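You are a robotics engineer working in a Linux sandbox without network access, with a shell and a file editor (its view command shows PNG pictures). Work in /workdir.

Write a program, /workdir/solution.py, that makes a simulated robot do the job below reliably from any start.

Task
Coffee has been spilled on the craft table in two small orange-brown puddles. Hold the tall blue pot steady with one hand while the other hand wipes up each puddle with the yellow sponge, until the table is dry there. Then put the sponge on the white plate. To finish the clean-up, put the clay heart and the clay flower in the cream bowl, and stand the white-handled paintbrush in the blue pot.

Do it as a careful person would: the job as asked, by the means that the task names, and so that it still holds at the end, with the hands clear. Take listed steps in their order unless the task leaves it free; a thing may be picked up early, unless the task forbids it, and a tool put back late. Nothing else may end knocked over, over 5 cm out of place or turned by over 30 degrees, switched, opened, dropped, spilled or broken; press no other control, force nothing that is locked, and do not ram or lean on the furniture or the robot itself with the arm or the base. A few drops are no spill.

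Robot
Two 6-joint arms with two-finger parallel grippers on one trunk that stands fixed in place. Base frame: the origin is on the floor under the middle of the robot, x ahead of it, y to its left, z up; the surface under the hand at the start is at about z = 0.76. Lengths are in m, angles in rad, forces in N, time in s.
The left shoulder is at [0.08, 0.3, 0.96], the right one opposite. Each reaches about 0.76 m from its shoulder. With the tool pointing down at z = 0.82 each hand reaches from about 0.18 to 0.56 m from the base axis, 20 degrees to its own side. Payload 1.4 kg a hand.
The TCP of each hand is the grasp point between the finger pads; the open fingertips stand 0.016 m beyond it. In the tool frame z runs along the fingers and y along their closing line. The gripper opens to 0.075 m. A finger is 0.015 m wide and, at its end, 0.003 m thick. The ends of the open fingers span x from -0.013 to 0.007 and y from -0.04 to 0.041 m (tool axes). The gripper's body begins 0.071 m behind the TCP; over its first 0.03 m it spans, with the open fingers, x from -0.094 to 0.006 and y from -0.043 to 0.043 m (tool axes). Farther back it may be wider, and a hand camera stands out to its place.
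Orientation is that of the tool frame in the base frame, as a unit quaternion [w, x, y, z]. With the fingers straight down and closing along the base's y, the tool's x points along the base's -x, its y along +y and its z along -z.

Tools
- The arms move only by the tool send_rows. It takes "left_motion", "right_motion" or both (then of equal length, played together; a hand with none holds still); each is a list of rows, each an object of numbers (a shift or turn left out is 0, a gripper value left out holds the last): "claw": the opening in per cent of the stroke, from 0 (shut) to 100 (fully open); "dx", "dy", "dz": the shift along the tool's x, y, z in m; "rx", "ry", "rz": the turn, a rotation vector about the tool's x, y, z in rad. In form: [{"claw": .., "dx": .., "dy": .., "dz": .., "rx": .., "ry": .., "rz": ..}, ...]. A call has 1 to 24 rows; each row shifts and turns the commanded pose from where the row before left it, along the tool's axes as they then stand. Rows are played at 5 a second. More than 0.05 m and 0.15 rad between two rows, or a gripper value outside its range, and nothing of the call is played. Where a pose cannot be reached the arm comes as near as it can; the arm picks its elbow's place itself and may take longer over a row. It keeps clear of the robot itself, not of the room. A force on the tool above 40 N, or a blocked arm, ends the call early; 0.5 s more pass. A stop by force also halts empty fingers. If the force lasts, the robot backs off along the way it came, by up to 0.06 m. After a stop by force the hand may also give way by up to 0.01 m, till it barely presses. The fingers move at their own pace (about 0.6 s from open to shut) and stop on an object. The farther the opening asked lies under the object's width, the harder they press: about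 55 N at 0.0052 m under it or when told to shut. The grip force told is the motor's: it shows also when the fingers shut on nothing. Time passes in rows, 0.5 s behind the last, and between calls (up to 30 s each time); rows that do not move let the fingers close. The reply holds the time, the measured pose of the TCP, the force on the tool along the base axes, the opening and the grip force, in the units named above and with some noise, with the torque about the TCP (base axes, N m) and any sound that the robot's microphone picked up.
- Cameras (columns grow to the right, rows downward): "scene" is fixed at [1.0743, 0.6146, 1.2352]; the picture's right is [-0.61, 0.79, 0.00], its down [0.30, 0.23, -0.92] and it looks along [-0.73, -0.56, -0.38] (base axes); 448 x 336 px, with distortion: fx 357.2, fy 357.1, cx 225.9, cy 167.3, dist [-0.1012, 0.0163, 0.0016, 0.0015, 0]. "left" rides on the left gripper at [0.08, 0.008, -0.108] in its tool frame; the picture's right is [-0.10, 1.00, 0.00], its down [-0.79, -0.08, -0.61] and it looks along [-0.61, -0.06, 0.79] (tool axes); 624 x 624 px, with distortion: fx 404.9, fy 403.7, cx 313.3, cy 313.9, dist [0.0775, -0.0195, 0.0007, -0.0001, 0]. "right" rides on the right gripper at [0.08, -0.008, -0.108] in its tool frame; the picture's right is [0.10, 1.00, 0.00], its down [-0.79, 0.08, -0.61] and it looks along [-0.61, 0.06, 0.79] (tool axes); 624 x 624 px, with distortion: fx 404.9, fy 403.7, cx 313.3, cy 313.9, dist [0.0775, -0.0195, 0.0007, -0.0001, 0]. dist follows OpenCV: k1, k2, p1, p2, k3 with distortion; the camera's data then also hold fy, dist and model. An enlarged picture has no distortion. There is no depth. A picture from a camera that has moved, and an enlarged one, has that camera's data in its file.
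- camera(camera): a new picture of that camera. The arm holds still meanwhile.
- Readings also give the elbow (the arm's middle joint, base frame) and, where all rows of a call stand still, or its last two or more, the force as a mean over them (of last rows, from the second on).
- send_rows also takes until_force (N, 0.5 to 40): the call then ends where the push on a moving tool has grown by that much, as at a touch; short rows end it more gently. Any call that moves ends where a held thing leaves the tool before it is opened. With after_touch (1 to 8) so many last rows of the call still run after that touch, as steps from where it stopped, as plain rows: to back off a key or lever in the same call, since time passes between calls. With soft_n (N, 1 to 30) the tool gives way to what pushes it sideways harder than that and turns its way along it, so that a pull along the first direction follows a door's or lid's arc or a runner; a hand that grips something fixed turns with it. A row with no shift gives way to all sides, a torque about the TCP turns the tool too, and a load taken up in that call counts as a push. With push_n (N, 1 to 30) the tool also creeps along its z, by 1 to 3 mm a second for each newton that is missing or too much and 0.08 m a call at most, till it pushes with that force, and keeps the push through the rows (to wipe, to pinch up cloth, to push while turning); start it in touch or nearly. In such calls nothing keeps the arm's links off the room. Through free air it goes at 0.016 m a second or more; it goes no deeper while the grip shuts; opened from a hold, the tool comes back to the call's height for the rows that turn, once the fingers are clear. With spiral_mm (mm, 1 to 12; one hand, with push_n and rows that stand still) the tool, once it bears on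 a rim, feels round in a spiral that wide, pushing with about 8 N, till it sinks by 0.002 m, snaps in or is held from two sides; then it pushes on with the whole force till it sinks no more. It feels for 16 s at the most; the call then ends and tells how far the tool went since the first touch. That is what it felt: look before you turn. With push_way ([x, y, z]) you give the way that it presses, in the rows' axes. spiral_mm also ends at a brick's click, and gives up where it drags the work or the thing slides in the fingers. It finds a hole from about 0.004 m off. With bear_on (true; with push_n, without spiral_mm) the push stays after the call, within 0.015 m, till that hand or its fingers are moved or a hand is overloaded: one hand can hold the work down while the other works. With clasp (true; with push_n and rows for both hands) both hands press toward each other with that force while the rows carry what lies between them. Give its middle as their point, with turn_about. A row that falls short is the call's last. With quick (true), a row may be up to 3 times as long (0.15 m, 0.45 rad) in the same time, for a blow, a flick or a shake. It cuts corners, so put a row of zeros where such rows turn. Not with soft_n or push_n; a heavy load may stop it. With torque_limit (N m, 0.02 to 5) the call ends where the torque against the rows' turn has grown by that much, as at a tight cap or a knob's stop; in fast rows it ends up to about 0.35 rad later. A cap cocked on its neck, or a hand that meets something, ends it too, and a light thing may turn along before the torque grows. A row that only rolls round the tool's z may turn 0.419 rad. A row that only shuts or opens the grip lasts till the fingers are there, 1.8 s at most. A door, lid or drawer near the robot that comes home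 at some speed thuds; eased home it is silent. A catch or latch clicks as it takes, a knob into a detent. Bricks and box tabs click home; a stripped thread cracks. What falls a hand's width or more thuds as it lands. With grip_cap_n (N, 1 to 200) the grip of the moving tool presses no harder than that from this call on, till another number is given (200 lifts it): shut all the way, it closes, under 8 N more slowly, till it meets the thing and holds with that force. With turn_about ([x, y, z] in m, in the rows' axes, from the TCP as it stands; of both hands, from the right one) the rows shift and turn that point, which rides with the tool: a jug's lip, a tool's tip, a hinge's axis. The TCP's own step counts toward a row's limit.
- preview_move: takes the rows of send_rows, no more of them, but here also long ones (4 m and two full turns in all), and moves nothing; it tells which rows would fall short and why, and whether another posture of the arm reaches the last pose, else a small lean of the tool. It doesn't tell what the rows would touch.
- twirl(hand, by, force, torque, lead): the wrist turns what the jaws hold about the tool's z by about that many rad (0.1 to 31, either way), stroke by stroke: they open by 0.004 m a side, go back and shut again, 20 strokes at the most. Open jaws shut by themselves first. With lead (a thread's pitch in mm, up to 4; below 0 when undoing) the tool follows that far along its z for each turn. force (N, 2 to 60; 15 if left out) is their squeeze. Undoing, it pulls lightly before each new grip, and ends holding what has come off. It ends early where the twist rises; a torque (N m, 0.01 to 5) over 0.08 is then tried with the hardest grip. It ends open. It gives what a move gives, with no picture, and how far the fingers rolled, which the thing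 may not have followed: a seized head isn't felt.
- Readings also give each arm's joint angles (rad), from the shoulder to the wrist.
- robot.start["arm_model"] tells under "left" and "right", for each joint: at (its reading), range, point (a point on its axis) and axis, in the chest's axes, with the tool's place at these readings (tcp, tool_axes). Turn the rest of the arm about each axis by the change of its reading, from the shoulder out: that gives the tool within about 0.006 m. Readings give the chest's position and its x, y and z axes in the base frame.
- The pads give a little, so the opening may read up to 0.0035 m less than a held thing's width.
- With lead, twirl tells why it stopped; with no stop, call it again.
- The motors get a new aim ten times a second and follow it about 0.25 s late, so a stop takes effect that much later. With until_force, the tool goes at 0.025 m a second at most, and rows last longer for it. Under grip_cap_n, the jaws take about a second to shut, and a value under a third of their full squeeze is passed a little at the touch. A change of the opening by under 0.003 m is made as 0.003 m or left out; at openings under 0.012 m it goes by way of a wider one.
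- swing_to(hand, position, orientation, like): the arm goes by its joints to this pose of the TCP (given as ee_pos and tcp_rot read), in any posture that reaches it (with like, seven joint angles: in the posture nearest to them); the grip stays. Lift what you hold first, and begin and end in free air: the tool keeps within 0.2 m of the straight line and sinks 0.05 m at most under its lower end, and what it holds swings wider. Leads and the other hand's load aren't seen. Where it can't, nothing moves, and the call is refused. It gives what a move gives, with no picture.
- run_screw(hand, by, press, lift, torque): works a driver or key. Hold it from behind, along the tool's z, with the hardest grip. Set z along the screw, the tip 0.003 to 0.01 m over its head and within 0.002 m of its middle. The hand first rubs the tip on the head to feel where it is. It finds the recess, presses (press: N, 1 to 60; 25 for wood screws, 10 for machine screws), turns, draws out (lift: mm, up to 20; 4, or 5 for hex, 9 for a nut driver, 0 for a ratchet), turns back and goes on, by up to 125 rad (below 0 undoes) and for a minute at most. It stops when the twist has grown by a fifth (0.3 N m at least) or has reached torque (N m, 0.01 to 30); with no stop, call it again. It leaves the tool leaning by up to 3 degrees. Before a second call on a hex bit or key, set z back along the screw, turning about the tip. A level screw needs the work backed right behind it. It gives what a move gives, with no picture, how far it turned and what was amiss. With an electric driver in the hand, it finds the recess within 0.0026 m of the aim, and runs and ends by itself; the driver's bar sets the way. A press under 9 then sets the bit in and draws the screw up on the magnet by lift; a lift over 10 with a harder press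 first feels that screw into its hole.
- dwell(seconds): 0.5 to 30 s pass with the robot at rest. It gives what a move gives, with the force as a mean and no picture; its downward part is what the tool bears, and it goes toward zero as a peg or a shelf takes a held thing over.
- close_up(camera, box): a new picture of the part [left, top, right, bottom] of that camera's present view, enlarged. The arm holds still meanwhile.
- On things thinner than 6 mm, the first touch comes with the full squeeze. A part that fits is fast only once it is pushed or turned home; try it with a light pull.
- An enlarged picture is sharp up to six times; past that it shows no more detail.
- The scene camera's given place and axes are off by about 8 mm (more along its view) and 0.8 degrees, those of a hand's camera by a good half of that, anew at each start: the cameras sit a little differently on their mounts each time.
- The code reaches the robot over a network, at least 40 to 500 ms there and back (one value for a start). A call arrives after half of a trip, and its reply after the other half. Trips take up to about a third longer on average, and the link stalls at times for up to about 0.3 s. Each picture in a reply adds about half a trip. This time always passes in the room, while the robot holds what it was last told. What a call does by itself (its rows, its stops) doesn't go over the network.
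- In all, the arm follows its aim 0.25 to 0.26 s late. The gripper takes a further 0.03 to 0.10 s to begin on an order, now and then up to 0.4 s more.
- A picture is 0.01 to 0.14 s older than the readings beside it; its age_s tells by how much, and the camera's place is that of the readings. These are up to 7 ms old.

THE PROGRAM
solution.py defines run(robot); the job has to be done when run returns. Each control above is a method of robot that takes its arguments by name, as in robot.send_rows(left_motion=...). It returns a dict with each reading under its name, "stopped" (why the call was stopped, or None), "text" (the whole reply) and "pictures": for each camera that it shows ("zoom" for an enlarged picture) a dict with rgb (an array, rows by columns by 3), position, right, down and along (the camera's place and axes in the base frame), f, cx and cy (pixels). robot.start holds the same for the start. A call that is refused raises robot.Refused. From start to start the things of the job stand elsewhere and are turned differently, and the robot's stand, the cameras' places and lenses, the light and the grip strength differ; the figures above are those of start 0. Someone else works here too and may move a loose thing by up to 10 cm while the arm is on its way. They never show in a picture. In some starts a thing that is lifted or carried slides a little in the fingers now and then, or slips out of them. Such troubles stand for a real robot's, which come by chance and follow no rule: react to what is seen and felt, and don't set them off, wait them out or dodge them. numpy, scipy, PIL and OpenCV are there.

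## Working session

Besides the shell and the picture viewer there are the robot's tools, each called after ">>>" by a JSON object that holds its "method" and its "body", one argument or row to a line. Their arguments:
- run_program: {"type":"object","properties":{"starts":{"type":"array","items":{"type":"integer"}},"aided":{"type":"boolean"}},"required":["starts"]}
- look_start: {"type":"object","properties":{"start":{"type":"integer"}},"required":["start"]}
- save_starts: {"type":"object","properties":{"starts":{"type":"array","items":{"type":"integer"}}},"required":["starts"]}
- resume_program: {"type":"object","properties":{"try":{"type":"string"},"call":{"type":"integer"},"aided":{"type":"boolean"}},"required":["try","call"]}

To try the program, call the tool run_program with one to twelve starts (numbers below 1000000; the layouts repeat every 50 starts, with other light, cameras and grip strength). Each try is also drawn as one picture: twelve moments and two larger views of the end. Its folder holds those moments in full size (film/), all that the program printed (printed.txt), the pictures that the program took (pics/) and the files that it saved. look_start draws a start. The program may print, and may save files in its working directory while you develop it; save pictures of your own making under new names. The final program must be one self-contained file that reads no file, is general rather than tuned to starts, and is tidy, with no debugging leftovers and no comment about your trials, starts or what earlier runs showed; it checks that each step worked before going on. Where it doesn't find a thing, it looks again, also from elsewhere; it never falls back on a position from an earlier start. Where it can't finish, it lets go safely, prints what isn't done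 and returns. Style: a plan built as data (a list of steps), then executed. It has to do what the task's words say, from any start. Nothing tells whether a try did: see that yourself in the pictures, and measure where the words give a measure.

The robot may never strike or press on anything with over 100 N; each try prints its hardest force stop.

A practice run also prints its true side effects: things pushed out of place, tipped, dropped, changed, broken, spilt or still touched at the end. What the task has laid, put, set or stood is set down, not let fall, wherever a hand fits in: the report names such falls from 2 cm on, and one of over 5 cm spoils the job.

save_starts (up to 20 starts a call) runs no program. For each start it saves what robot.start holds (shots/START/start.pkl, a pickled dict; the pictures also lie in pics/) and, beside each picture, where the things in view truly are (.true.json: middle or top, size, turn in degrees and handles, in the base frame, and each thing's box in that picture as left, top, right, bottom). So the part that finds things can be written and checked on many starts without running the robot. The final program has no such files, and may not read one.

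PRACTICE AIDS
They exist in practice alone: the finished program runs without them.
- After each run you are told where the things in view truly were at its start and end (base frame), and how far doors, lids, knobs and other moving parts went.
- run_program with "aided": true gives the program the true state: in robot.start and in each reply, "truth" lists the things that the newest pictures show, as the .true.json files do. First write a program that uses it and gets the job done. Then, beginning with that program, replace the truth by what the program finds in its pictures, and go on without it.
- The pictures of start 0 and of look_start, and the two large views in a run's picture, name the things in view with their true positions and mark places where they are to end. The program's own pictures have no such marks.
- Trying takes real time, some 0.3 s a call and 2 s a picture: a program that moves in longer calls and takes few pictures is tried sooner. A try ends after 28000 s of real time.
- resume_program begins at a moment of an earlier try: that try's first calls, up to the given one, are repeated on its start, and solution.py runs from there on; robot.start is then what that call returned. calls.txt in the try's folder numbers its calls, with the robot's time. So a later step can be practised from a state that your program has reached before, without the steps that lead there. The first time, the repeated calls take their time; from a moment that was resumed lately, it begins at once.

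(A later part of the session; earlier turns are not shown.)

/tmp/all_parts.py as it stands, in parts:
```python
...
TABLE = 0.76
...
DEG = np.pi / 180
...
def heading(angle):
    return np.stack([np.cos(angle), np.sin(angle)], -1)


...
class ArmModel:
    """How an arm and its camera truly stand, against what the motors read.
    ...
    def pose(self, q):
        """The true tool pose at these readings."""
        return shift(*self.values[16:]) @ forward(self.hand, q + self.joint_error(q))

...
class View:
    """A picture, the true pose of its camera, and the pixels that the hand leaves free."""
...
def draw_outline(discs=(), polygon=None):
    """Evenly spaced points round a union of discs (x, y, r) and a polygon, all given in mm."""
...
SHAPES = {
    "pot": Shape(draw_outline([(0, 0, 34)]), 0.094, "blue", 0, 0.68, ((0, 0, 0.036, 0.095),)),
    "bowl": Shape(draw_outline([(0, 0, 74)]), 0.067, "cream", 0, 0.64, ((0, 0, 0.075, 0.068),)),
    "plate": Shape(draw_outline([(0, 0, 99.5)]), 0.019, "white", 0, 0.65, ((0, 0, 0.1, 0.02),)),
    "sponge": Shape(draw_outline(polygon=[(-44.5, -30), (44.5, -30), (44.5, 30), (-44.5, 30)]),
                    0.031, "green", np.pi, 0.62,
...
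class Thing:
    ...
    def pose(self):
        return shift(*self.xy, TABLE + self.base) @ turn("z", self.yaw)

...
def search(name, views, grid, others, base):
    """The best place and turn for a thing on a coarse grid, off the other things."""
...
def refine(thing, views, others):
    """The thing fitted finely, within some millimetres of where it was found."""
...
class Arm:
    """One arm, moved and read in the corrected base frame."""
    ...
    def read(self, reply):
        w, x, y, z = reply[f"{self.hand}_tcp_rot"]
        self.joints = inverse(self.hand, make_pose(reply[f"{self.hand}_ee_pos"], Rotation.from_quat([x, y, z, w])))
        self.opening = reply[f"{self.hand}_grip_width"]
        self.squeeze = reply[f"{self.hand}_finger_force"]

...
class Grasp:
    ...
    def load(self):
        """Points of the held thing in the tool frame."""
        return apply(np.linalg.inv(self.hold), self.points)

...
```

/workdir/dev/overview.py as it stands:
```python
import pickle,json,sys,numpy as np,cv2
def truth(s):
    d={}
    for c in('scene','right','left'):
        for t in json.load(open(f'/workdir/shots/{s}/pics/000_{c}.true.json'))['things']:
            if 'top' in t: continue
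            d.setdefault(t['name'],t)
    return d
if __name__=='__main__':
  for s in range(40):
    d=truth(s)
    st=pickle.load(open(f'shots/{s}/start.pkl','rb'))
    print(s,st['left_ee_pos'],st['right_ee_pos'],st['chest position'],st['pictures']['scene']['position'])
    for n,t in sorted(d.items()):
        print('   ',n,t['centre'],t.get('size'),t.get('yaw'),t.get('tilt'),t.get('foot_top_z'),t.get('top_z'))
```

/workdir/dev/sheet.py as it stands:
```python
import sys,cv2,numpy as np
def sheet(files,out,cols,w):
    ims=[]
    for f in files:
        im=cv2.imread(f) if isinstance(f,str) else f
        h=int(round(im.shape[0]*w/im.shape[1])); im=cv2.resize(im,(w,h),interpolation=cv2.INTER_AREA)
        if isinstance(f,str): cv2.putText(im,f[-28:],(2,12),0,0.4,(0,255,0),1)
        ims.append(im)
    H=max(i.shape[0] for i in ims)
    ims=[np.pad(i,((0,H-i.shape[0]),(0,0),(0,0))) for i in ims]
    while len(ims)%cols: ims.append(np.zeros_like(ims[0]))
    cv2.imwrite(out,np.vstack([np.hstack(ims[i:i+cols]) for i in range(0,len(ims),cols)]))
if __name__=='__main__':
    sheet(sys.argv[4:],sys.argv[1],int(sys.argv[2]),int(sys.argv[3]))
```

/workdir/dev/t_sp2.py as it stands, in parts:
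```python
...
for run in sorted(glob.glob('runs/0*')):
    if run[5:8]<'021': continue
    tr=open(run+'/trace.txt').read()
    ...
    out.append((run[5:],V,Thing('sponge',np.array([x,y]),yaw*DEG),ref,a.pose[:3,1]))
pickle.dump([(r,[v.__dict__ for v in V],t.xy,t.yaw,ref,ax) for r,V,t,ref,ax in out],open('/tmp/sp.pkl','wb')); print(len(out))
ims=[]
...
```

```bash
cd /workdir && cat parts/p7_look.py parts/p2_view.py; cat dev/lib.py
```

```text
# ------------------------------------------------------------------------- looking

SURVEY = ((0.34, 0.26, 1.02, 0, 3), (0.46, 0.36, 1.0, -75, 20), (0.44, 0.17, 1.0, -40, 18),
          (0.53, 0.24, 0.95, 0, 25), (0.46, 0.2, 1.0, 85, 20), (0.38, 0.4, 0.98, 20, 5))   # x, y, z, roll, tilt


def survey_poses(hand, aside=0.0):
    for x, y, z, roll, tilt in SURVEY:
        position = (x, (y + aside) * SIDE[hand], z)
        yield tool_pose(position, azimuth(hand, position), tilt * DEG, roll=-roll * DEG * SIDE[hand])


def calibrate(job):
    """Picture the table from many poses of both hands and fit the arms to it; returns the views."""
    views, tips = [], {}
    for aside in (0.0, 0.05, -0.03):
        for arm in job.arms.values():
            groups = {FULL_OPENING: [], 0.0: []}
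            if job.robot.start[f"{arm.hand}_grip_width"] > FULL_OPENING - 0.001:
                groups[FULL_OPENING].append(View(job.robot.start["pictures"][arm.hand], arm.hand))
            for k, pose in enumerate(survey_poses(arm.hand, aside)):
                opening = FULL_OPENING if k in (0, len(SURVEY) - 1) else 0.0
                job.move(arm, pose)
                arm.open_to(opening)
                groups[opening].append(arm.picture())
            for opening, group in groups.items():
                mask = gripper_mask(group)
                for view in group:
                    view.free = (~grow(mask, 6)).astype(np.uint8)
                    view.free[len(mask) * 5 // 6:] = 0
                views += group
                if opening:
                    rays = fingertip_rays(group[0], mask)
                    miss = meet_level(ArmModel(arm.hand).mount(), rays, OPEN_TIPS[:, 2]) - OPEN_TIPS[:, :2]
                    if abs(miss).max() < 0.035 and norm(miss[0] - miss[1]) < 0.025:
                        tips[arm.hand] = rays
        matches = match_views(views)
        if matches and len({*matches[0], *matches[1]}) >= 2 * len(SURVEY):
            models, miss = fit_arms(views, matches, tips)
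            if miss < 0.003:
                for hand, model in models.items():
                    job.arms[hand].model = model
                for view in views:
                    view.pose = models[view.hand].pose(view.joints) @ models[view.hand].mount()
                return views
    raise Trouble("the pictures of the table do not agree with each other")


def vantages(job, arm, points, ignore, facing):
    """Tool poses from which the hand's camera sees the points: for each, its cost, the arm and the pose."""
    middle, other = points.mean(0), job.other(arm)
    yaw, tilt, roll, distance, aside = every(np.linspace(-1, 1, 5), np.linspace(0, 1.25, 6), np.linspace(-1.5, 1.5, 5),
                                             (0.22, 0.28, 0.35, 0.45), (-0.5, 0, 0.5))
    poses = (tool_pose(middle, azimuth(arm.hand, middle) + yaw, tilt, roll=roll)
             @ shift(distance * (0.3 - 0.2 * abs(aside)) - 0.08, distance * aside, 0.108 - distance))
    joints = arm.model.joints(poses)
    travel = joint_distance(joints - arm.aim)
    usable = ((joint_room(joints) > 0.06) & (travel > 0.3) & (job.gaps(arm, poses, arm.balls).min(1) > 0.03)
              & (gap_to_table(place_balls(poses, arm.balls)) > SAFE_HEIGHT))
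    if not usable.any():
        return []
    across_body = ramp(-SIDE[arm.hand] * joints[:, 0], 0.9, 1.4)
    poses, effort = poses[usable], (0.25 * travel + abs(aside) + 0.5 * yaw**4 + 3 * across_body)[usable]
    view = arm.locate(View(job.robot.start["pictures"][arm.hand], arm.hand))
    pixels = view.project(apply(arm.model.pose(view.joints) @ np.linalg.inv(poses), points))
    seen = cv2.remap(view.free, pixels.astype(np.float32), None, cv2.INTER_NEAREST) > 0
    cameras = (poses @ arm.model.mount())[:, :3, 3]
    rays = at_height(points[:, None] + (cameras[:, None] - points)[:, :, None] * np.linspace([0.08], [0.7], 12), 0.0)
    seen &= gap_to_things(rays, job.besides(ignore)) > 0
    seen &= gap_to_balls(rays, arm_balls(other.hand, other.pose, other.balls)) > 0.008
    offset = cameras - middle
    slant = norm(np.cross(offset, facing)) / (offset @ facing)
    costs = 8 * (1 - seen.mean(1)) + slant**2 + 3 * norm(offset) + effort
    return [(cost, arm, pose) for cost, pose in zip(costs, poses)]


def sight(job, name, view):
    """A thing as a view shows it at its known place; raises if the view shows that it is not there."""
    known, others, reach = job.things[name], job.besides(name), SHAPES[name].size + 0.1
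    here = refine(known, [view], others)
    best = find(name, [view], others, (known.xy - reach, known.xy + reach), known.base)
    leniency = 0.1 * min(job.doubts[name], 2)
    elsewhere = best.is_sure(0.45, max(1, here.fit + 0.12) + leniency) and 0.006 < norm(best.xy - here.xy) < 0.125
    if elsewhere or here.in_view > 0.15 and here.fit < 0.56 - leniency:
        job.doubts[name] += 1
        if elsewhere:
            job.lose(replace(best, contents=known.contents))
        else:
            job.distrust(name)
        raise Misplaced(f"the {name} is not seen where it was")
    return here


def look(job, arm):
    """A view by one hand's camera, without what the other arm hides; checks that the tall things are in place."""
    view, other = arm.locate(arm.picture()), job.other(arm)
    for *centre, radius in arm_balls(other.hand, other.pose, hand_balls(other.hand, other.opening)):
        depth = (centre - view.pose[:3, 3]) @ view.pose[:3, 2]
        if depth > 0.05:
            pixel = view.project(np.array(centre)).astype(int).tolist()
            cv2.circle(view.free, pixel, round(view.focal[0] * (radius + 0.008) / depth), 0, -1)
    for name in ("pot", "bowl"):
        if name in job.things.keys() - job.lost and not job.holder(name) and job.doubts[name] < 2:
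            sight(job, name, view)
    return view


def look_at(job, points, arms, ignore=None, facing=(0, 0, 1)):
    """A view of the points from the side that they face, by the best placed of these arms at a new pose."""
    options = [option for arm in arms for option in vantages(job, arm, points, ignore, facing)]
    for _, arm, pose in sorted(options, key=COST)[:24:3]:
        with suppress(Blocked):
            job.move(arm, pose)
            return look(job, arm)
    raise Trouble("no hand can get a view")


def seek(job, guess):
    """Look for a thing where it may be, then round about, then all over the table."""
    name, shape, expected = guess.name, SHAPES[guess.name], guess
    under = [thing for thing in job.besides() if (name, thing.name) == ("sponge", "plate")]
    others = [thing for thing in job.besides(*job.lost) if thing not in under]
    across = sorted(np.arange(-0.5, 0.55, 0.2), key=lambda y: abs(y - guess.xy[1]))
    for place in [guess.xy, guess.xy, *ring(guess.xy, 0.1, 0)[::4, :2], *((np.mean(job.bare), y) for y in across)]:
        place = np.clip(place, *WORK_AREA)
        for _ in range(2):
            view = look_at(job, disc(place, shape.size + 0.025, TABLE + shape.level), job.free_arms(), name)
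            thing = find(name, [view], others, (place - 0.24, place + 0.24))
            if not thing.is_sure(0.5, 0.8):
                break
            if name == "flower" and thing.in_view > 0.75:
                thing = either_way_up(thing, view)
            if thing.is_sure(0.97 if name == "brush" else 0.75) or thing.lies_like(expected):
                base = HOLLOWS["plate"][0][1] if gap_of_thing(name, thing.pose, under) < -0.015 else 0.0
                return replace(thing, base=base, contents=guess.contents)
            if thing.fit > 1.35:        # it is partly hidden, but what shows leaves no doubt
                expected = thing
            place = thing.xy            # a likely but unsure find gets a look of its own
    return None


def locate_all(job, but=None):
    """Find the lost things again; what is nowhere to be seen is forgotten."""
    for name in (name for name in SHAPES if name in job.lost - {but}):
        job.things[name] = seek(job, job.things[name])
        job.lost.remove(name)
        if not job.things[name]:
            del job.things[name]


def locate(job, name, but=None):
    locate_all(job, but)
    if name not in job.things:
        raise Stuck(f"the {name} is nowhere to be seen")
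    return job.things[name]


def confirm(job, name, view):
    """Check that a thing is still where it was, and take its exact place if the view shows enough of it."""
    if job.things[name].upturned is None:       # from close by, a tipped face may be seen edge-on
        here = sight(job, name, view)
        if here.is_sure(0.6, 0.75):
            job.things[name] = here
    return job.things[name]


def watch_brush(job, arm):
    """The other hand's view of the brush over the pot; checks that it has not swivelled in the fingers."""
    watcher, pot, hold = job.other(arm), job.things["pot"], arm.grasp.hold
    points = np.vstack([pot.rim, apply(arm.pose, arm.grasp.load[::4])])
    side = arm.pose[:3, 1] * np.sign(arm.pose[:2, 1] @ (SHOULDER[watcher.hand][:2] - pot.xy))
    angles = np.arange(-90, 91) * DEG
    holds = hold @ shift(z=0.012) @ turn("y", angles) @ shift(z=-0.012)
    scores = []
    for steepness in (1.6, 0.8, 0.6):
        view = look_at(job, points, [watcher], "pot", side + (0, 0, steepness))
        scores.append(rod_scores(view, arm.pose @ np.linalg.inv(holds)) - 0.1 * ramp(abs(angles), 0, 15 * DEG))
        mean = np.convolve(np.mean(scores, 0), np.ones(3) / 3, "same")
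        if abs(angles[mean > mean.max() - 0.2]).max() < 12 * DEG and mean.max() > 0.55:
            break
    if abs(angles[mean.argmax()]) > 6 * DEG and mean.max() > 0.5:
        arm.grasp = replace(arm.grasp, hold=holds[mean.argmax()])
        raise Trouble("the brush has swivelled in the fingers")
    for _ in range(3):
        if sight(job, "pot", view).in_view > 0.6:
            break
        view = look_at(job, pot.rim, [watcher], "pot")
    return view


def wet_points(job, puddle, faintest):
    """The points in and round a puddle that still look stained, or that could not be seen."""
    grid = Grid(puddle.min(0) - 0.06, puddle.max(0) + 0.06, 0.001)
    away = cKDTree(puddle).query(grid.xy)[0]
    unseen, stained = away < 0.003, np.zeros(grid.shape, bool)
    for _ in range(4):
        wanted = grid.xy[grow(unseen, 8)]
        view = look_at(job, at_height(wanted[::1 + len(wanted) // 40], TABLE), job.free_arms())
        stain, seen = stain_map(view, grid, job.besides(), away > 0.008)
        stained |= grow(stain > faintest, -2) & (away < 0.015)
        unseen &= ~seen
        if not unseen.any():
            break
    return grid.xy[stained | unseen]


# ------------------------------------------------------------------------ pictures

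def blur(image, sigma):
    return cv2.GaussianBlur(np.asarray(image, np.float32), (0, 0), sigma)


def grow(mask, pixels):
    """The mask widened by so many pixels, or narrowed if the number is negative."""
    kernel = cv2.getStructuringElement(cv2.MORPH_ELLIPSE, (2 * abs(pixels) + 1,) * 2)
    return (cv2.dilate if pixels > 0 else cv2.erode)(mask.astype(np.uint8), kernel) > 0


class Grid:
    """A patch of the table seen from above: rows run along x, columns along y."""

    def __init__(self, low, high, step):
        self.low, self.step = np.asarray(low, float), step
        self.xy = np.stack(np.meshgrid(*(np.arange(a, b, step) for a, b in zip(low, high)),
                                       indexing="ij"), -1)
        self.shape = self.xy.shape[:2]


class View:
    """A picture, the true pose of its camera, and the pixels that the hand leaves free."""

    def __init__(self, picture, hand=None):
        self.rgb, self.hand = np.ascontiguousarray(picture["rgb"]), hand
        self.focal = np.array([picture["f"], picture.get("fy", picture["f"])])
        self.centre = np.array([picture["cx"], picture["cy"]])
        self.dist = np.array(picture.get("dist", np.zeros(5)), float)
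        axes = Rotation.from_matrix([picture["right"], picture["down"], picture["along"]]).inv()
        self.pose = make_pose(picture["position"], axes)
        self.free = np.ones(self.rgb.shape[:2], np.uint8)
        if hand:
            self.joints = inverse(hand, self.pose @ np.linalg.inv(ArmModel(hand).mount()))

    def within(self, frame):
        view = copy(self)
        view.pose = np.linalg.inv(frame) @ self.pose
        return view

    def project(self, points):
        """Pixels of base-frame points; those far outside the lens's field go far off the picture."""
        x, y, z = np.moveaxis((points - self.pose[:3, 3]) @ self.pose[:3, :3], -1, 0)
        x, y = x / np.maximum(z, 1e-3), y / np.maximum(z, 1e-3)
        k1, k2, p1, p2, _ = self.dist
        r = np.minimum(x * x + y * y, 1.5)
        gain = 1 + k1 * r + k2 * r * r + np.clip(2 * (p1 * y + p2 * x), -0.01, 0.01)
        return np.stack([x * gain + p2 * r, y * gain + p1 * r], -1) * self.focal + self.centre

    def rays(self, pixels):
        """Directions in the camera's own axes."""
        lens = np.array([[self.focal[0], 0, self.centre[0]], [0, self.focal[1], self.centre[1]], [0, 0, 1]])
        flat = cv2.undistortPoints(np.array(pixels, float).reshape(-1, 1, 2), lens, self.dist)
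        return at_height(flat[:, 0], 1.0)

    def footprint(self, points):
        """Length of a level surface at these points that one pixel covers."""
        way = self.pose[:3, 3] - points
        return (way**2).sum(-1) / np.maximum(way[..., 2], 1e-4) / self.focal[0]

    def from_above(self, image, grid, z):
        """The image laid on the level plane z, and where that is really seen."""
        points = at_height(grid.xy, z)
        pixels = self.project(points).astype(np.float32)
        seen = cv2.remap(self.free, pixels, None, cv2.INTER_NEAREST) > 0
        steep = self.pose[2, 3] - z > 0.3 * norm(grid.xy - self.pose[:2, 3])
        flat = cv2.remap(image, pixels, None, cv2.INTER_LINEAR, borderMode=cv2.BORDER_REPLICATE)
        return flat, seen & steep & (self.footprint(points) < 0.003)


def meet_level(poses, rays, z):
    """Where rays, given in the axes of their cameras' poses, meet the level plane z."""
    way = (poses[..., :3, :3] @ rays[..., None])[..., 0]
    return poses[..., :2, 3] + way[..., :2] * ((z - poses[..., 2, 3]) / way[..., 2])[..., None]


# --------------------------------------------------------------------- calibration

OPEN_TIPS = np.array([[0.0053, -0.0385, 0.016], [0.0053, 0.0385, 0.016]])


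def gripper_mask(views):
    """Pixels that stay dark and grey in all these views of one hand at one opening."""
    images = np.array([blur(view.rgb, 1) for view in views])
    dark = ((images.max(-1) < 125) & (np.ptp(images, axis=-1) < 36)).all(0)
    _, labels = cv2.connectedComponents(grow(grow(dark, -1), 1).astype(np.uint8))
    low = labels[len(labels) * 2 // 3:]
    return np.isin(labels, 1 + np.flatnonzero(np.bincount(low.ravel())[1:] > 2000))


def fingertip_rays(view, mask):
    """Camera rays to the two open fingertips: the highest points of the gripper's mask."""
    mask = mask.copy()
    tips = []
    for _ in range(2):
        row = mask.any(1).argmax()
        first = mask[row].argmax()
        near = np.flatnonzero(mask[row:row + 2].any(0) & (abs(np.arange(mask.shape[1]) - first) < 12))
        tips.append([near.mean() if len(near) else 0, row - 0.5])
        mask[:, max(first - 110, 0):first + 110] = False
    return view.rays(sorted(tips))


def table_features(view):
    """Marks on the table in a view: their places, descriptors and camera rays."""
    grid = Grid((0.28, -0.75), (0.86, 0.75), 0.001)
    flat, seen = view.from_above(view.rgb, grid, TABLE)

    def smooth(image, sigma):
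        return blur(image * seen, sigma) / (blur(seen, sigma) + 1e-4)

    light = np.log(flat[..., 1:].mean(-1) + 10)
    detail = smooth(light, 1.2) - smooth(light, 6)
    detail *= seen / np.sqrt(smooth(detail**2, 10) + 1e-4)
    grey = np.clip(128 + 45 * detail, 0, 255).astype(np.uint8)
    sift = cv2.SIFT_create(2500, contrastThreshold=0.02, edgeThreshold=15)
    spots = sorted({(*k.pt, max(k.size, 4)) for k in sift.detect(grey, grow(seen, -7).astype(np.uint8))})
    if len(spots) < 20:
        return None
    spots, descriptors = sift.compute(grey, [cv2.KeyPoint(*spot, 0) for spot in spots])
    xy = grid.low + np.array([spot.pt[::-1] for spot in spots]) * grid.step
    return xy, descriptors, (at_height(xy, TABLE) - view.pose[:3, 3]) @ view.pose[:3, :3]


def match_views(views):
    """Marks seen in two views: both views' numbers and both rays."""
    features = [table_features(view) for view in views]
    matches = []
    for i, j in combinations([k for k, found in enumerate(features) if found], 2):
        (xy_a, desc_a, rays_a), (xy_b, desc_b, rays_b) = features[i], features[j]
        near = (norm(xy_a[:, None] - xy_b) < 0.09).astype(np.uint8)
        pairs = np.array([(m[0].queryIdx, m[0].trainIdx)
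                          for m in cv2.BFMatcher().knnMatch(desc_a, desc_b, 2, mask=near)
                          if len(m) == 2 and m[0].distance < min(250, 0.72 * m[1].distance)])
        if len(pairs) < 15:
            continue
        _, agree = cv2.findHomography(xy_a[pairs[:, 0]], xy_b[pairs[:, 1]], cv2.RANSAC, 0.003)
        if agree is not None and agree.sum() >= 15:
            pairs = pairs[agree.ravel() > 0]
            matches += [(i, j, rays_a[a], rays_b[b]) for a, b in pairs[::1 + len(pairs) // 120]]
    return [np.array(column) for column in zip(*matches)]


def fit_arms(views, matches, tips):
    """Arm models under which all views agree on the table, and the typical miss that is left."""
    first, second, rays_a, rays_b = matches
    size = len(ArmModel.SPREAD)
    joints = np.array([view.joints for view in views])
    is_left = np.array([view.hand == "left" for view in views])[:, None, None]

    def models(x):
        return {hand: ArmModel(hand, ArmModel.EXPECTED + ArmModel.SPREAD * x[k * size:(k + 1) * size])
                for k, hand in enumerate(SIDE)}

    def misses(x):
        poses = np.where(is_left, *(model.pose(joints) @ model.mount() for model in models(x).values()))
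        apart = meet_level(poses[first], rays_a, TABLE) - meet_level(poses[second], rays_b, TABLE)
        height = (poses[first, 2, 3] + poses[second, 2, 3]) / 2 - TABLE
        return apart * (0.3 / height)[:, None]

    def residuals(x, weight):
        parts = [x, (misses(x) * weight).ravel()]
        for hand, model in models(x).items():
            q = np.mean([view.joints for view in views if view.hand == hand], 0)
            parts.append((model.pose(q) - forward(hand, q))[:3, 3] / 0.005)
            if hand in tips:
                seen = meet_level(model.mount(), tips[hand], OPEN_TIPS[:, 2])
                parts.append((seen - OPEN_TIPS[:, :2]).ravel() / 0.0004)
        return np.concatenate(parts)

    x = np.zeros(2 * size)
    for scale in (0.1, 0.005, 0.002, 0.0015):
        weight = 1 / np.hypot(1, norm(misses(x)) / scale)[:, None] / 0.006
        x = least_squares(residuals, x, args=(weight,), max_nfev=6).x
    return models(x), np.median(norm(misses(x)))


import glob,sys,pickle,json,time,os
sys.path.insert(0,'/workdir/dev')
_src=''.join(open(f).read() for f in sorted(glob.glob('/workdir/parts/p*.py')))
open(f'/tmp/all_parts.py','w').write(_src)
exec(compile(_src,'/tmp/all_parts.py','exec'))
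np.set_printoptions(precision=4,suppress=True,linewidth=190)
from overview import truth
from sheet import sheet
def load_views(run):
    views,M,tips=pickle.load(open(run+'/m.pkl','rb')); mod={h:ArmModel(h,v) for h,v in pickle.load(open(run+'/cal.pkl','rb')).items()}
    for v in views: v.pose=mod[v.hand].pose(v.joints)@mod[v.hand].mount()
    return views,mod
def load_run(run):
    d=pickle.load(open(run+'/log.pkl','rb')); V=[]
    for n,x in d['views']:
        v=View.__new__(View); v.__dict__={k:(cv2.imdecode(y,-1) if k in('rgb','free') else y) for k,y in x.items()}; v.n=n; V.append(v)
    d['views']=V; d['by']={v.n:v for v in V}; d['survey']=[v for v in V if v.n==0]; return d
```

```bash
cd /workdir && sed -i "s|    if run\[5:8\]<'021': continue|    if run[5:8]<'021' or not os.path.exists(run+'/trace.txt') or not os.path.exists(run+'/log.pkl'): continue|" dev/t_sp2.py && time python dev/t_sp2.py
```

```text
84
real	0m43.682s
user	0m40.168s
sys	0m1.631s
```

View /tmp/a.png

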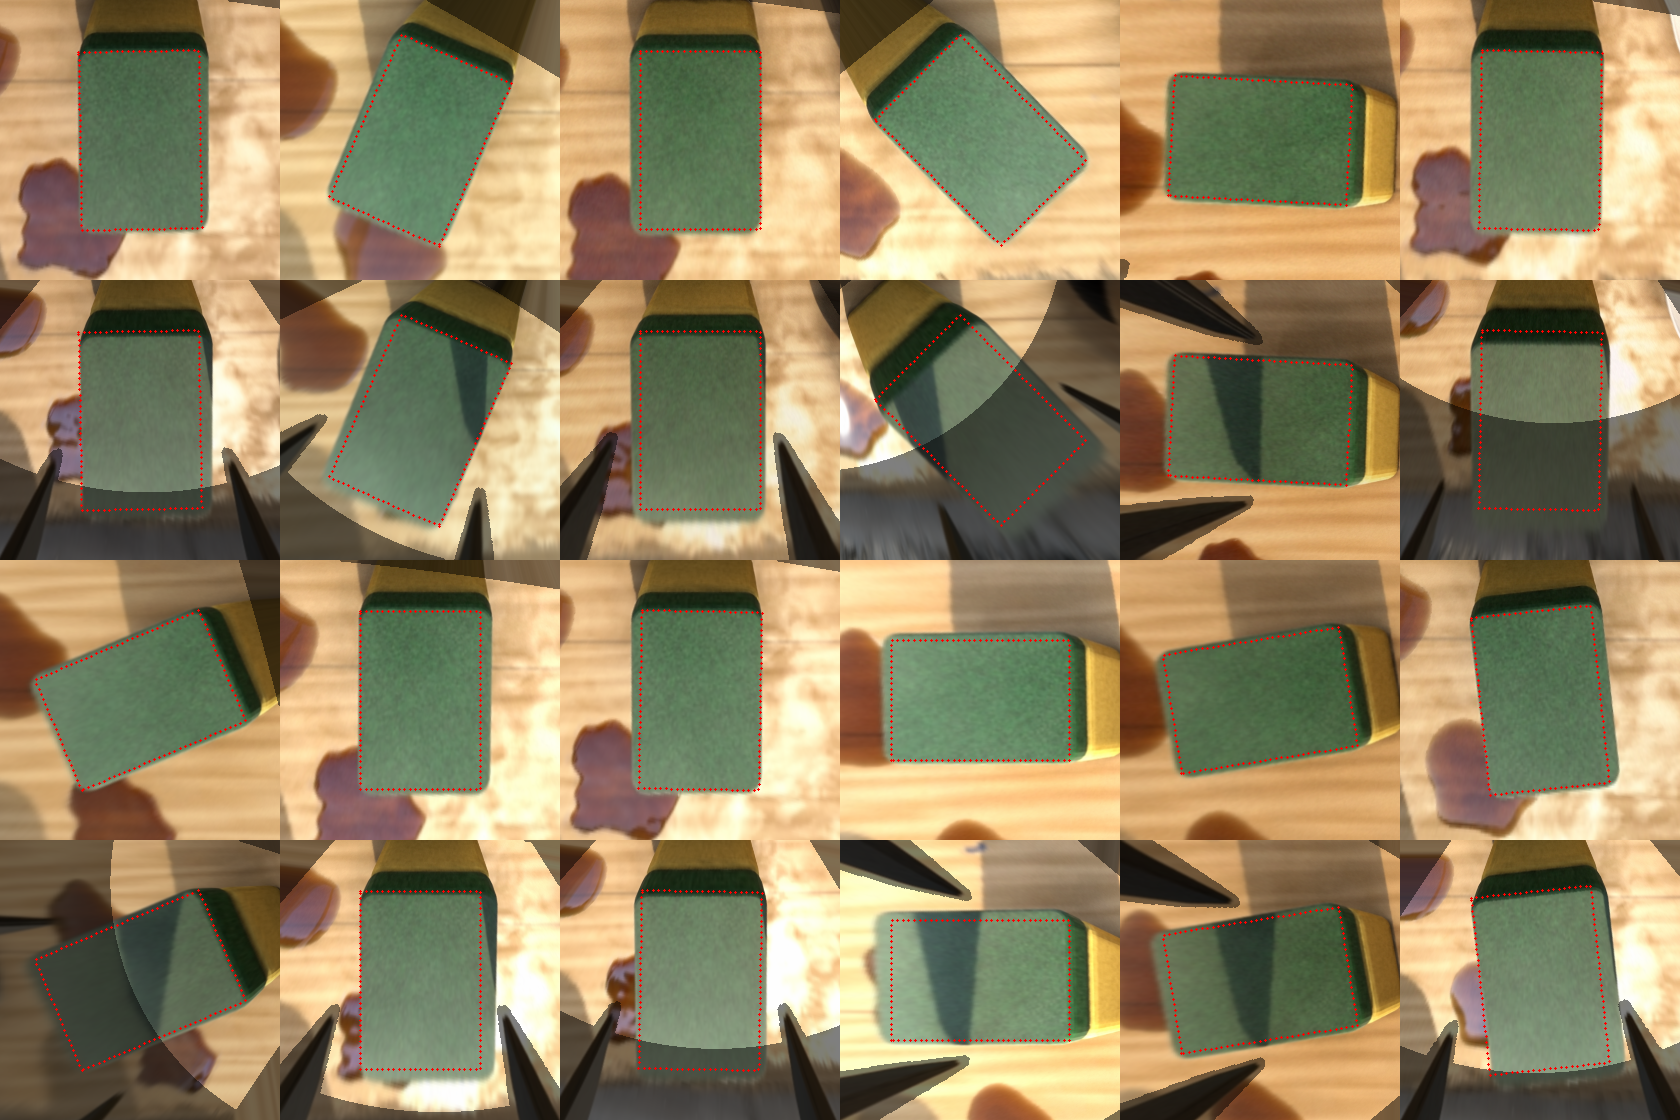

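```bash
cd /workdir && cat > dev/t_sp3.py <<'EOF'
import sys; sys.path.insert(0,'dev')
from lib import *
D=pickle.load(open('/tmp/sp.pkl','rb'))
def mk(x):
    v=View.__new__(View); v.__dict__=x; return v
old=SHAPES['sponge']
def shape(L,W,lev,r=0):
    a,b=L/2,W/2
    if r: return replace(old,level=lev,outline=draw_outline([(sx*(a-r),sy*(b-r),r) for sx in(-1,1) for sy in(-1,1)],[(-a,-b+r),(-a+r,-b),(a-r,-b),(a,-b+r),(a,b-r),(a-r,b),(-a+r,b),(-a,b-r)]))
    return replace(old,level=lev,outline=draw_outline(polygon=[(-a,-b),(a,-b),(a,b),(-a,b)]))
for L,W,lev,r in [(89,60,.031,0),(91,64,.031,0),(91,64,.031,4),(91,65,.031,4),(91,63,.031,4),(90,63,.033,4),(90,63,.034,4),(90,62,.035,4),(88,62,.035,4),(88,62,.036,4),(88,61,.037,4)]:
    SHAPES['sponge']=shape(L,W,lev,r); R=[]
    for run,V,xy,yaw,ref,ax in D[::2]:
        t=[refine(Thing('sponge',xy,yaw),[mk(v)],[]) for v in V]
        R.append([t[0].fit,t[1].fit if t[1].in_view>.3 else np.nan,(t[0].xy-ref[:2])@ax[:2]*1e3,(t[1].xy-t[0].xy)@ax[:2]*1e3 if t[1].in_view>.3 else np.nan])
    R=np.array(R); print(L,W,lev,r,'fit',np.nanmean(R[:,:2],0).round(2),'err',np.nanmean(R[:,2:],0).round(2),np.nanstd(R[:,2:],0).round(2),np.nanmax(abs(R[:,2:]),0).round(1))
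EOF
python dev/t_sp3.py; cat shots/0/pics/*scene*.true.json | python -c "
import json,sys
d=json.load(sys.stdin)
for t in (d if isinstance(d,list) else d.get('things',d)): 
    if isinstance(t,dict) and t.get('name')=='sponge': print(t)"
```

```text
89 60 0.031 0 fit [1.34 1.11] err [-0.    1.63] [1.31 2.11] [3.9 6.7]
91 64 0.031 0 fit [1.59 1.3 ] err [-0.85  1.16] [0.92 1.38] [2.5 5.1]
91 64 0.031 4 fit [1.63 1.32] err [-0.84  1.12] [0.92 1.4 ] [2.5 5.3]
91 65 0.031 4 fit [1.63 1.34] err [-0.84  1.02] [0.92 1.27] [2.5 4.9]
91 63 0.031 4 fit [1.6  1.29] err [-0.83  1.22] [0.94 1.61] [2.5 5.5]
90 63 0.033 4 fit [1.64 1.36] err [-0.75  0.98] [0.94 1.12] [2.5 4.4]
90 63 0.034 4 fit [1.64 1.34] err [-0.65  0.9 ] [0.91 0.87] [2.4 2.6]
90 62 0.035 4 fit [1.63 1.34] err [-0.61  1.01] [0.95 1.01] [2.2 3.2]
88 62 0.035 4 fit [1.64 1.34] err [-0.64  0.98] [0.97 1.09] [2.6 3.2]
88 62 0.036 4 fit [1.64 1.28] err [-0.61  0.84] [0.94 1.36] [2.2 3.2]
88 61 0.037 4 fit [1.63 1.26] err [-0.54  0.72] [0.96 1.43] [2.2 3.2]
{'name': 'sponge', 'centre': [0.461, 0.083, 0.776], 'corners': [[0.485, 0.035, 0.777], [0.515, 0.087, 0.763], [0.437, 0.131, 0.763], [0.407, 0.079, 0.763]], 'top_z': 0.792, 'box': [188, 193, 229, 221]}
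```

```bash
cd /workdir && cat > dev/t_sp4.py <<'EOF'
import sys; sys.path.insert(0,'dev')
from lib import *
import re
R=[]
for run in sorted(glob.glob('runs/0*')):
    if run[5:8]<'027' or not os.path.exists(run+'/trace.txt') or not os.path.exists(run+'/log.pkl'): continue
    tr=open(run+'/trace.txt').read()
    m=re.search(r'\[(\d+)\] grasp sponge (\w+) w6\d tilt(-?\d+).*?\[(\d+)\]    held w([\d.]+)',tr,re.S)
    if not m: continue
    d=pickle.load(open(run+'/log.pkl','rb')); h,N=m[2],int(m[4]); ns=[n for n,_ in d['views'] if 0<n<N][-2:]
    a=Arm.__new__(Arm); a.hand=h; a.model=ArmModel(h,d['cal'][h]); a.grasp=None
    s=re.search(r'\[%d\]    see sponge\(([^)]*)\)'%ns[0],tr); x,y,yaw=map(float,s[1].split(','))
    row=[]
    for n in range(ns[0]+1,N+1):
        name,kw,rep=d['log'][n-1]
        if name=='camera': row.append('|'); continue
        a.read(rep); tip=a.pose[:3,3]+a.pose[:3,2]*.016
        row.append('%+.1f/%.0f'%((tip[:2]-(x,y))@a.pose[:2,1]*1e3,(tip[2]-TABLE)*1e3))
    ang=np.degrees(np.arcsin(a.pose[:2,1]@heading(yaw*DEG)))
    print(run[5:],h[0],m[3],' '.join(row),'yaw %.1f'%ang,'roll %.1f'%np.degrees(np.arcsin(a.pose[2,1])),m[5])
EOF
python dev/t_sp4.py; grep -n "^TABLE" parts/*.py
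```

```text
027_start150 l 30 -0.2/40 | +0.4/18 +0.6/14 +0.5/13 yaw 0.3 roll 0.1 48.8
027_start153 l 25 -2.6/45 +0.2/38 | -0.6/14 -0.9/13 yaw 0.4 roll 0.1 50.0
027_start156 l 45 +1.5/43 -0.8/41 | -1.0/17 -0.9/16 -0.3/15 -0.3/15 yaw -0.1 roll -0.0 50.0
027_start157 l 35 +1.5/40 -0.6/41 | -0.8/18 -0.9/15 +0.2/15 yaw -0.5 roll -0.1 49.2
027_start162 l 45 -3.8/49 +0.8/38 | -0.8/18 +1.5/13 +0.2/13 -0.1/13 -0.0/13 yaw -0.1 roll 0.1 50.3
027_start167 l 40 +1.2/41 -0.6/41 | -0.9/19 -0.3/15 -0.3/15 yaw -0.5 roll -0.4 49.9
027_start170 l 35 +3.2/46 -0.3/40 | +0.0/14 -0.1/13 yaw -0.4 roll -0.4 52.3
027_start173 l 40 +1.6/41 -0.3/41 | -3.0/18 -1.7/16 +0.4/13 +0.3/14 -0.1/13 yaw 0.0 roll -0.1 50.4
027_start177 l 40 -0.6/43 +0.1/39 | -2.6/20 -0.5/16 +0.2/14 yaw -0.0 roll -0.1 49.0
027_start180 l 40 +2.2/41 -2.7/40 -2.0/40 | +1.3/18 +0.6/16 -0.5/16 yaw 0.5 roll -0.3 48.3
027_start186 l 35 -0.4/40 -1.2/41 | -1.5/17 +0.3/13 +0.1/13 yaw -0.2 roll 0.1 48.3
027_start188 l 45 +0.5/43 -1.1/41 | -3.0/18 -0.2/14 +0.2/13 yaw 0.1 roll -0.3 49.3
028_start151 l 45 +1.4/42 -1.6/43 -0.4/42 | -0.4/16 -0.1/15 yaw 0.0 roll 0.2 50.4
028_start152 l 30 -0.5/39 +2.0/40 +1.5/39 -0.8/37 | -0.3/21 -0.7/13 +0.0/14 yaw -0.3 roll 0.1 49.1
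028_start154 l 35 +0.9/41 +1.3/39 | -1.7/19 -0.6/16 +0.1/13 +1.5/13 +1.4/13 yaw 0.3 roll -0.1 47.2
028_start155 l 40 -1.6/47 -1.3/41 | +0.5/15 +0.7/13 yaw 0.1 roll 0.2 50.0
028_start158 l 45 +0.0/40 -0.4/40 | -1.8/20 -0.7/17 +1.3/14 +1.6/13 +0.9/14 yaw -0.0 roll 0.3 49.2
028_start159 l 40 +1.4/42 -0.9/41 | -2.4/19 -1.3/16 +0.5/13 +1.1/12 +1.1/12 yaw 0.1 roll 0.1 51.7
028_start160 l 40 +2.6/41 +1.3/42 | +1.1/18 -0.3/16 -0.2/13 -0.6/12 -0.7/13 yaw -0.2 roll -0.1 49.7
028_start161 l 35 +0.5/41 +0.2/40 | -1.7/18 -0.4/13 +0.4/13 yaw 0.1 roll -0.2 51.4
028_start163 l 45 +1.5/44 +1.2/40 | -2.5/21 -0.3/15 +0.4/16 yaw 0.2 roll -0.0 50.0
028_start164 l 25 +3.5/44 -0.6/38 | -1.3/13 -2.4/12 yaw 0.7 roll -0.2 48.8
028_start165 l 45 +1.0/42 +0.3/40 | -2.3/20 -0.5/14 -0.5/14 yaw 0.7 roll -0.2 50.4
028_start166 l 45 -2.0/43 +0.1/41 | +4.7/21 +0.9/16 -0.0/13 yaw 0.4 roll 0.1 49.1
029_start168 l 30 +4.4/44 -0.7/38 | +1.8/17 -0.6/14 -1.0/12 yaw -0.2 roll 0.0 49.9
029_start169 l 40 +0.4/42 -0.1/39 | -2.8/23 +0.3/13 -0.7/14 +0.2/13 yaw -0.4 roll 0.1 49.3
029_start171 l 30 +3.5/47 -1.1/37 -1.3/37 | +2.4/18 -0.4/14 -1.8/12 yaw 0.5 roll -0.0 49.0
029_start172 l 45 +0.0/46 +1.0/39 | -2.7/21 +0.1/15 +0.1/14 yaw 0.2 roll -0.2 52.0
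029_start174 l 45 +2.0/41 +0.6/42 | +0.9/22 -0.1/16 -1.1/15 yaw -0.3 roll -0.2 51.3
029_start175 l 35 +1.0/41 -0.8/40 | -2.9/19 -0.4/15 -0.2/14 yaw 0.5 roll 0.0 49.3
029_start176 l 30 +2.0/39 -1.0/39 | -2.7/19 -0.5/13 -0.5/13 yaw 0.2 roll -0.1 48.2
029_start178 l 40 +1.2/42 +0.6/40 | -1.9/20 +0.1/16 -0.1/16 yaw 0.4 roll -0.2 49.7
029_start179 l 45 -0.0/42 | -1.9/23 -0.3/14 -0.2/14 yaw 0.8 roll -0.3 48.7
029_start181 l 40 +2.5/44 +0.3/41 | +0.2/16 -1.3/14 yaw -0.3 roll -0.5 48.4
029_start182 l 35 +2.7/40 -0.8/40 | -2.7/19 -0.4/14 -1.3/15 yaw 0.4 roll -0.1 44.6
029_start183 l 45 +0.4/41 -1.4/41 | -1.4/20 +0.7/15 +0.1/16 yaw 0.4 roll -0.1 47.5
032_start184 l 25 -2.5/44 +0.2/38 | +1.2/17 +2.7/12 +1.0/10 +1.1/11 +1.1/11 yaw 0.6 roll 0.2 49.0
032_start185 l 35 -0.1/41 -0.4/40 | -1.8/18 +0.6/12 +0.3/12 +1.2/12 +1.1/13 yaw 0.3 roll 0.4 49.1
032_start187 l 35 -1.8/46 -0.1/38 | -1.2/17 -0.9/15 -1.0/13 yaw 0.1 roll -0.0 49.8
032_start189 l 45 -0.4/41 +0.5/41 | -0.5/22 -0.1/16 +0.0/16 yaw 0.1 roll -0.1 49.9
032_start204 l 35 +1.2/40 +0.0/41 | -1.8/19 -0.7/14 -0.8/14 yaw -0.5 roll -0.5 50.8
032_start213 l 45 -0.1/42 +0.1/42 | -0.4/21 +1.3/15 +0.5/15 yaw 0.5 roll -0.1 52.6
032_start216 l 45 -1.2/44 -0.5/40 | +2.4/19 +1.3/17 +1.9/16 yaw -0.2 roll 0.8 48.3
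032_start218 l 30 +3.7/45 +0.6/39 | -0.2/13 -0.2/12 yaw 0.5 roll -0.1 50.1
032_start222 l 45 +3.0/43 -1.2/42 | -4.5/19 -0.8/13 +2.9/10 +2.7/10 +1.3/12 yaw 0.2 roll 0.3 48.6
032_start228 l 40 +0.4/42 -0.6/40 | -1.7/20 +0.2/15 +0.0/14 yaw -0.6 roll 0.2 50.9
032_start230 l 40 +1.9/42 -1.8/42 | -4.0/18 -1.3/15 -1.1/15 yaw 0.3 roll -0.1 49.8
032_start238 l 45 +1.2/43 -1.2/42 | -0.9/20 +0.3/16 -0.1/15 yaw 0.6 roll -0.2 48.5
033_start116 l 45 -1.9/45 +0.9/41 | +4.2/22 +0.6/14 +0.4/14 yaw 0.0 roll 0.2 51.4
033_start166 l 45 -1.1/43 +0.0/42 | +4.1/20 +0.1/15 -0.3/13 yaw -0.1 roll -0.3 48.6
033_start200 l 30 +1.9/41 +0.9/39 | -0.2/19 -0.6/15 -1.0/14 yaw -0.3 roll 0.0 48.6
033_start201 l 45 -1.3/41 +0.5/42 | -0.4/19 +0.8/15 +2.0/16 yaw -0.5 roll -0.2 48.4
033_start202 l 30 +0.1/39 +2.0/40 | -0.2/17 -0.1/15 -1.5/12 +0.2/13 +0.5/13 yaw 0.1 roll -0.1 48.6
033_start203 l 25 -3.0/44 +1.4/37 | -1.8/16 +0.3/14 +0.2/12 yaw 0.4 roll 0.2 47.2
033_start205 l 40 -2.8/47 -1.6/42 | +2.0/12 -0.8/13 -0.7/13 -0.3/13 +0.8/13 yaw -0.4 roll 0.2 50.1
033_start206 l 45 +1.7/42 -0.4/41 | -1.7/18 -1.5/17 -0.0/15 +0.4/14 yaw 0.1 roll 0.1 52.2
033_start207 l 35 +0.2/40 +0.2/40 | -1.3/21 +0.5/14 +0.4/14 yaw 0.1 roll -0.1 49.7
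033_start208 l 45 +0.3/42 -2.0/42 | -1.0/18 -0.4/16 +0.2/16 yaw -0.2 roll -0.1 48.7
033_start213 l 45 -0.5/43 | +1.3/19 -0.3/19 +1.1/14 +0.9/14 yaw 0.6 roll 0.0 51.6
033_start216 l 45 -0.9/43 +0.5/41 | +4.7/20 +0.2/14 +0.6/14 yaw -0.1 roll 0.4 50.7
034_start209 l 40 +0.1/42 +1.0/41 | -2.4/21 -0.8/15 -0.6/14 yaw -0.5 roll -0.3 49.3
034_start210 l 40 +0.9/40 +0.8/42 -0.5/42 | +0.5/17 -1.1/17 yaw -0.7 roll 0.1 46.4
034_start211 l 35 +2.1/42 -1.6/40 | -3.3/19 +0.7/14 +0.9/14 yaw 0.2 roll -0.1 51.5
034_start212 l 45 -5.0/49 -0.3/39 | -0.5/18 +0.1/15 -0.6/12 yaw -0.2 roll -0.1 50.4
034_start214 l 25 +3.8/43 +0.9/39 | -1.7/15 -0.4/13 yaw -0.1 roll -0.2 47.5
034_start215 l 45 +0.3/43 | -1.4/19 -1.0/18 -1.0/14 +0.1/14 yaw -0.0 roll 0.0 49.0
034_start216 l 45 -0.7/44 +1.8/42 | +2.2/19 -0.2/15 +0.8/15 yaw -0.1 roll 0.5 49.1
034_start217 l 40 -0.7/41 -0.5/41 | -3.2/22 +1.3/14 +0.2/13 +0.1/13 -1.4/15 yaw 0.3 roll -0.2 49.8
034_start219 l 40 -0.5/43 +0.1/40 | -1.8/19 -0.4/15 -0.8/14 yaw 0.1 roll -0.1 46.6
034_start220 l 35 +4.3/46 +0.4/40 | -1.4/14 +0.1/14 yaw -0.0 roll 0.0 49.1
034_start221 l 30 +3.7/46 +0.4/39 | -0.5/15 +0.2/14 yaw 0.7 roll 0.1 49.0
034_start223 l 40 +2.0/42 -1.4/41 | -1.5/23 +2.1/18 +1.7/15 +3.5/14 +2.0/7 yaw -0.3 roll 0.1 27.2
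parts/p1_kin.py:24:TABLE = 0.76
```

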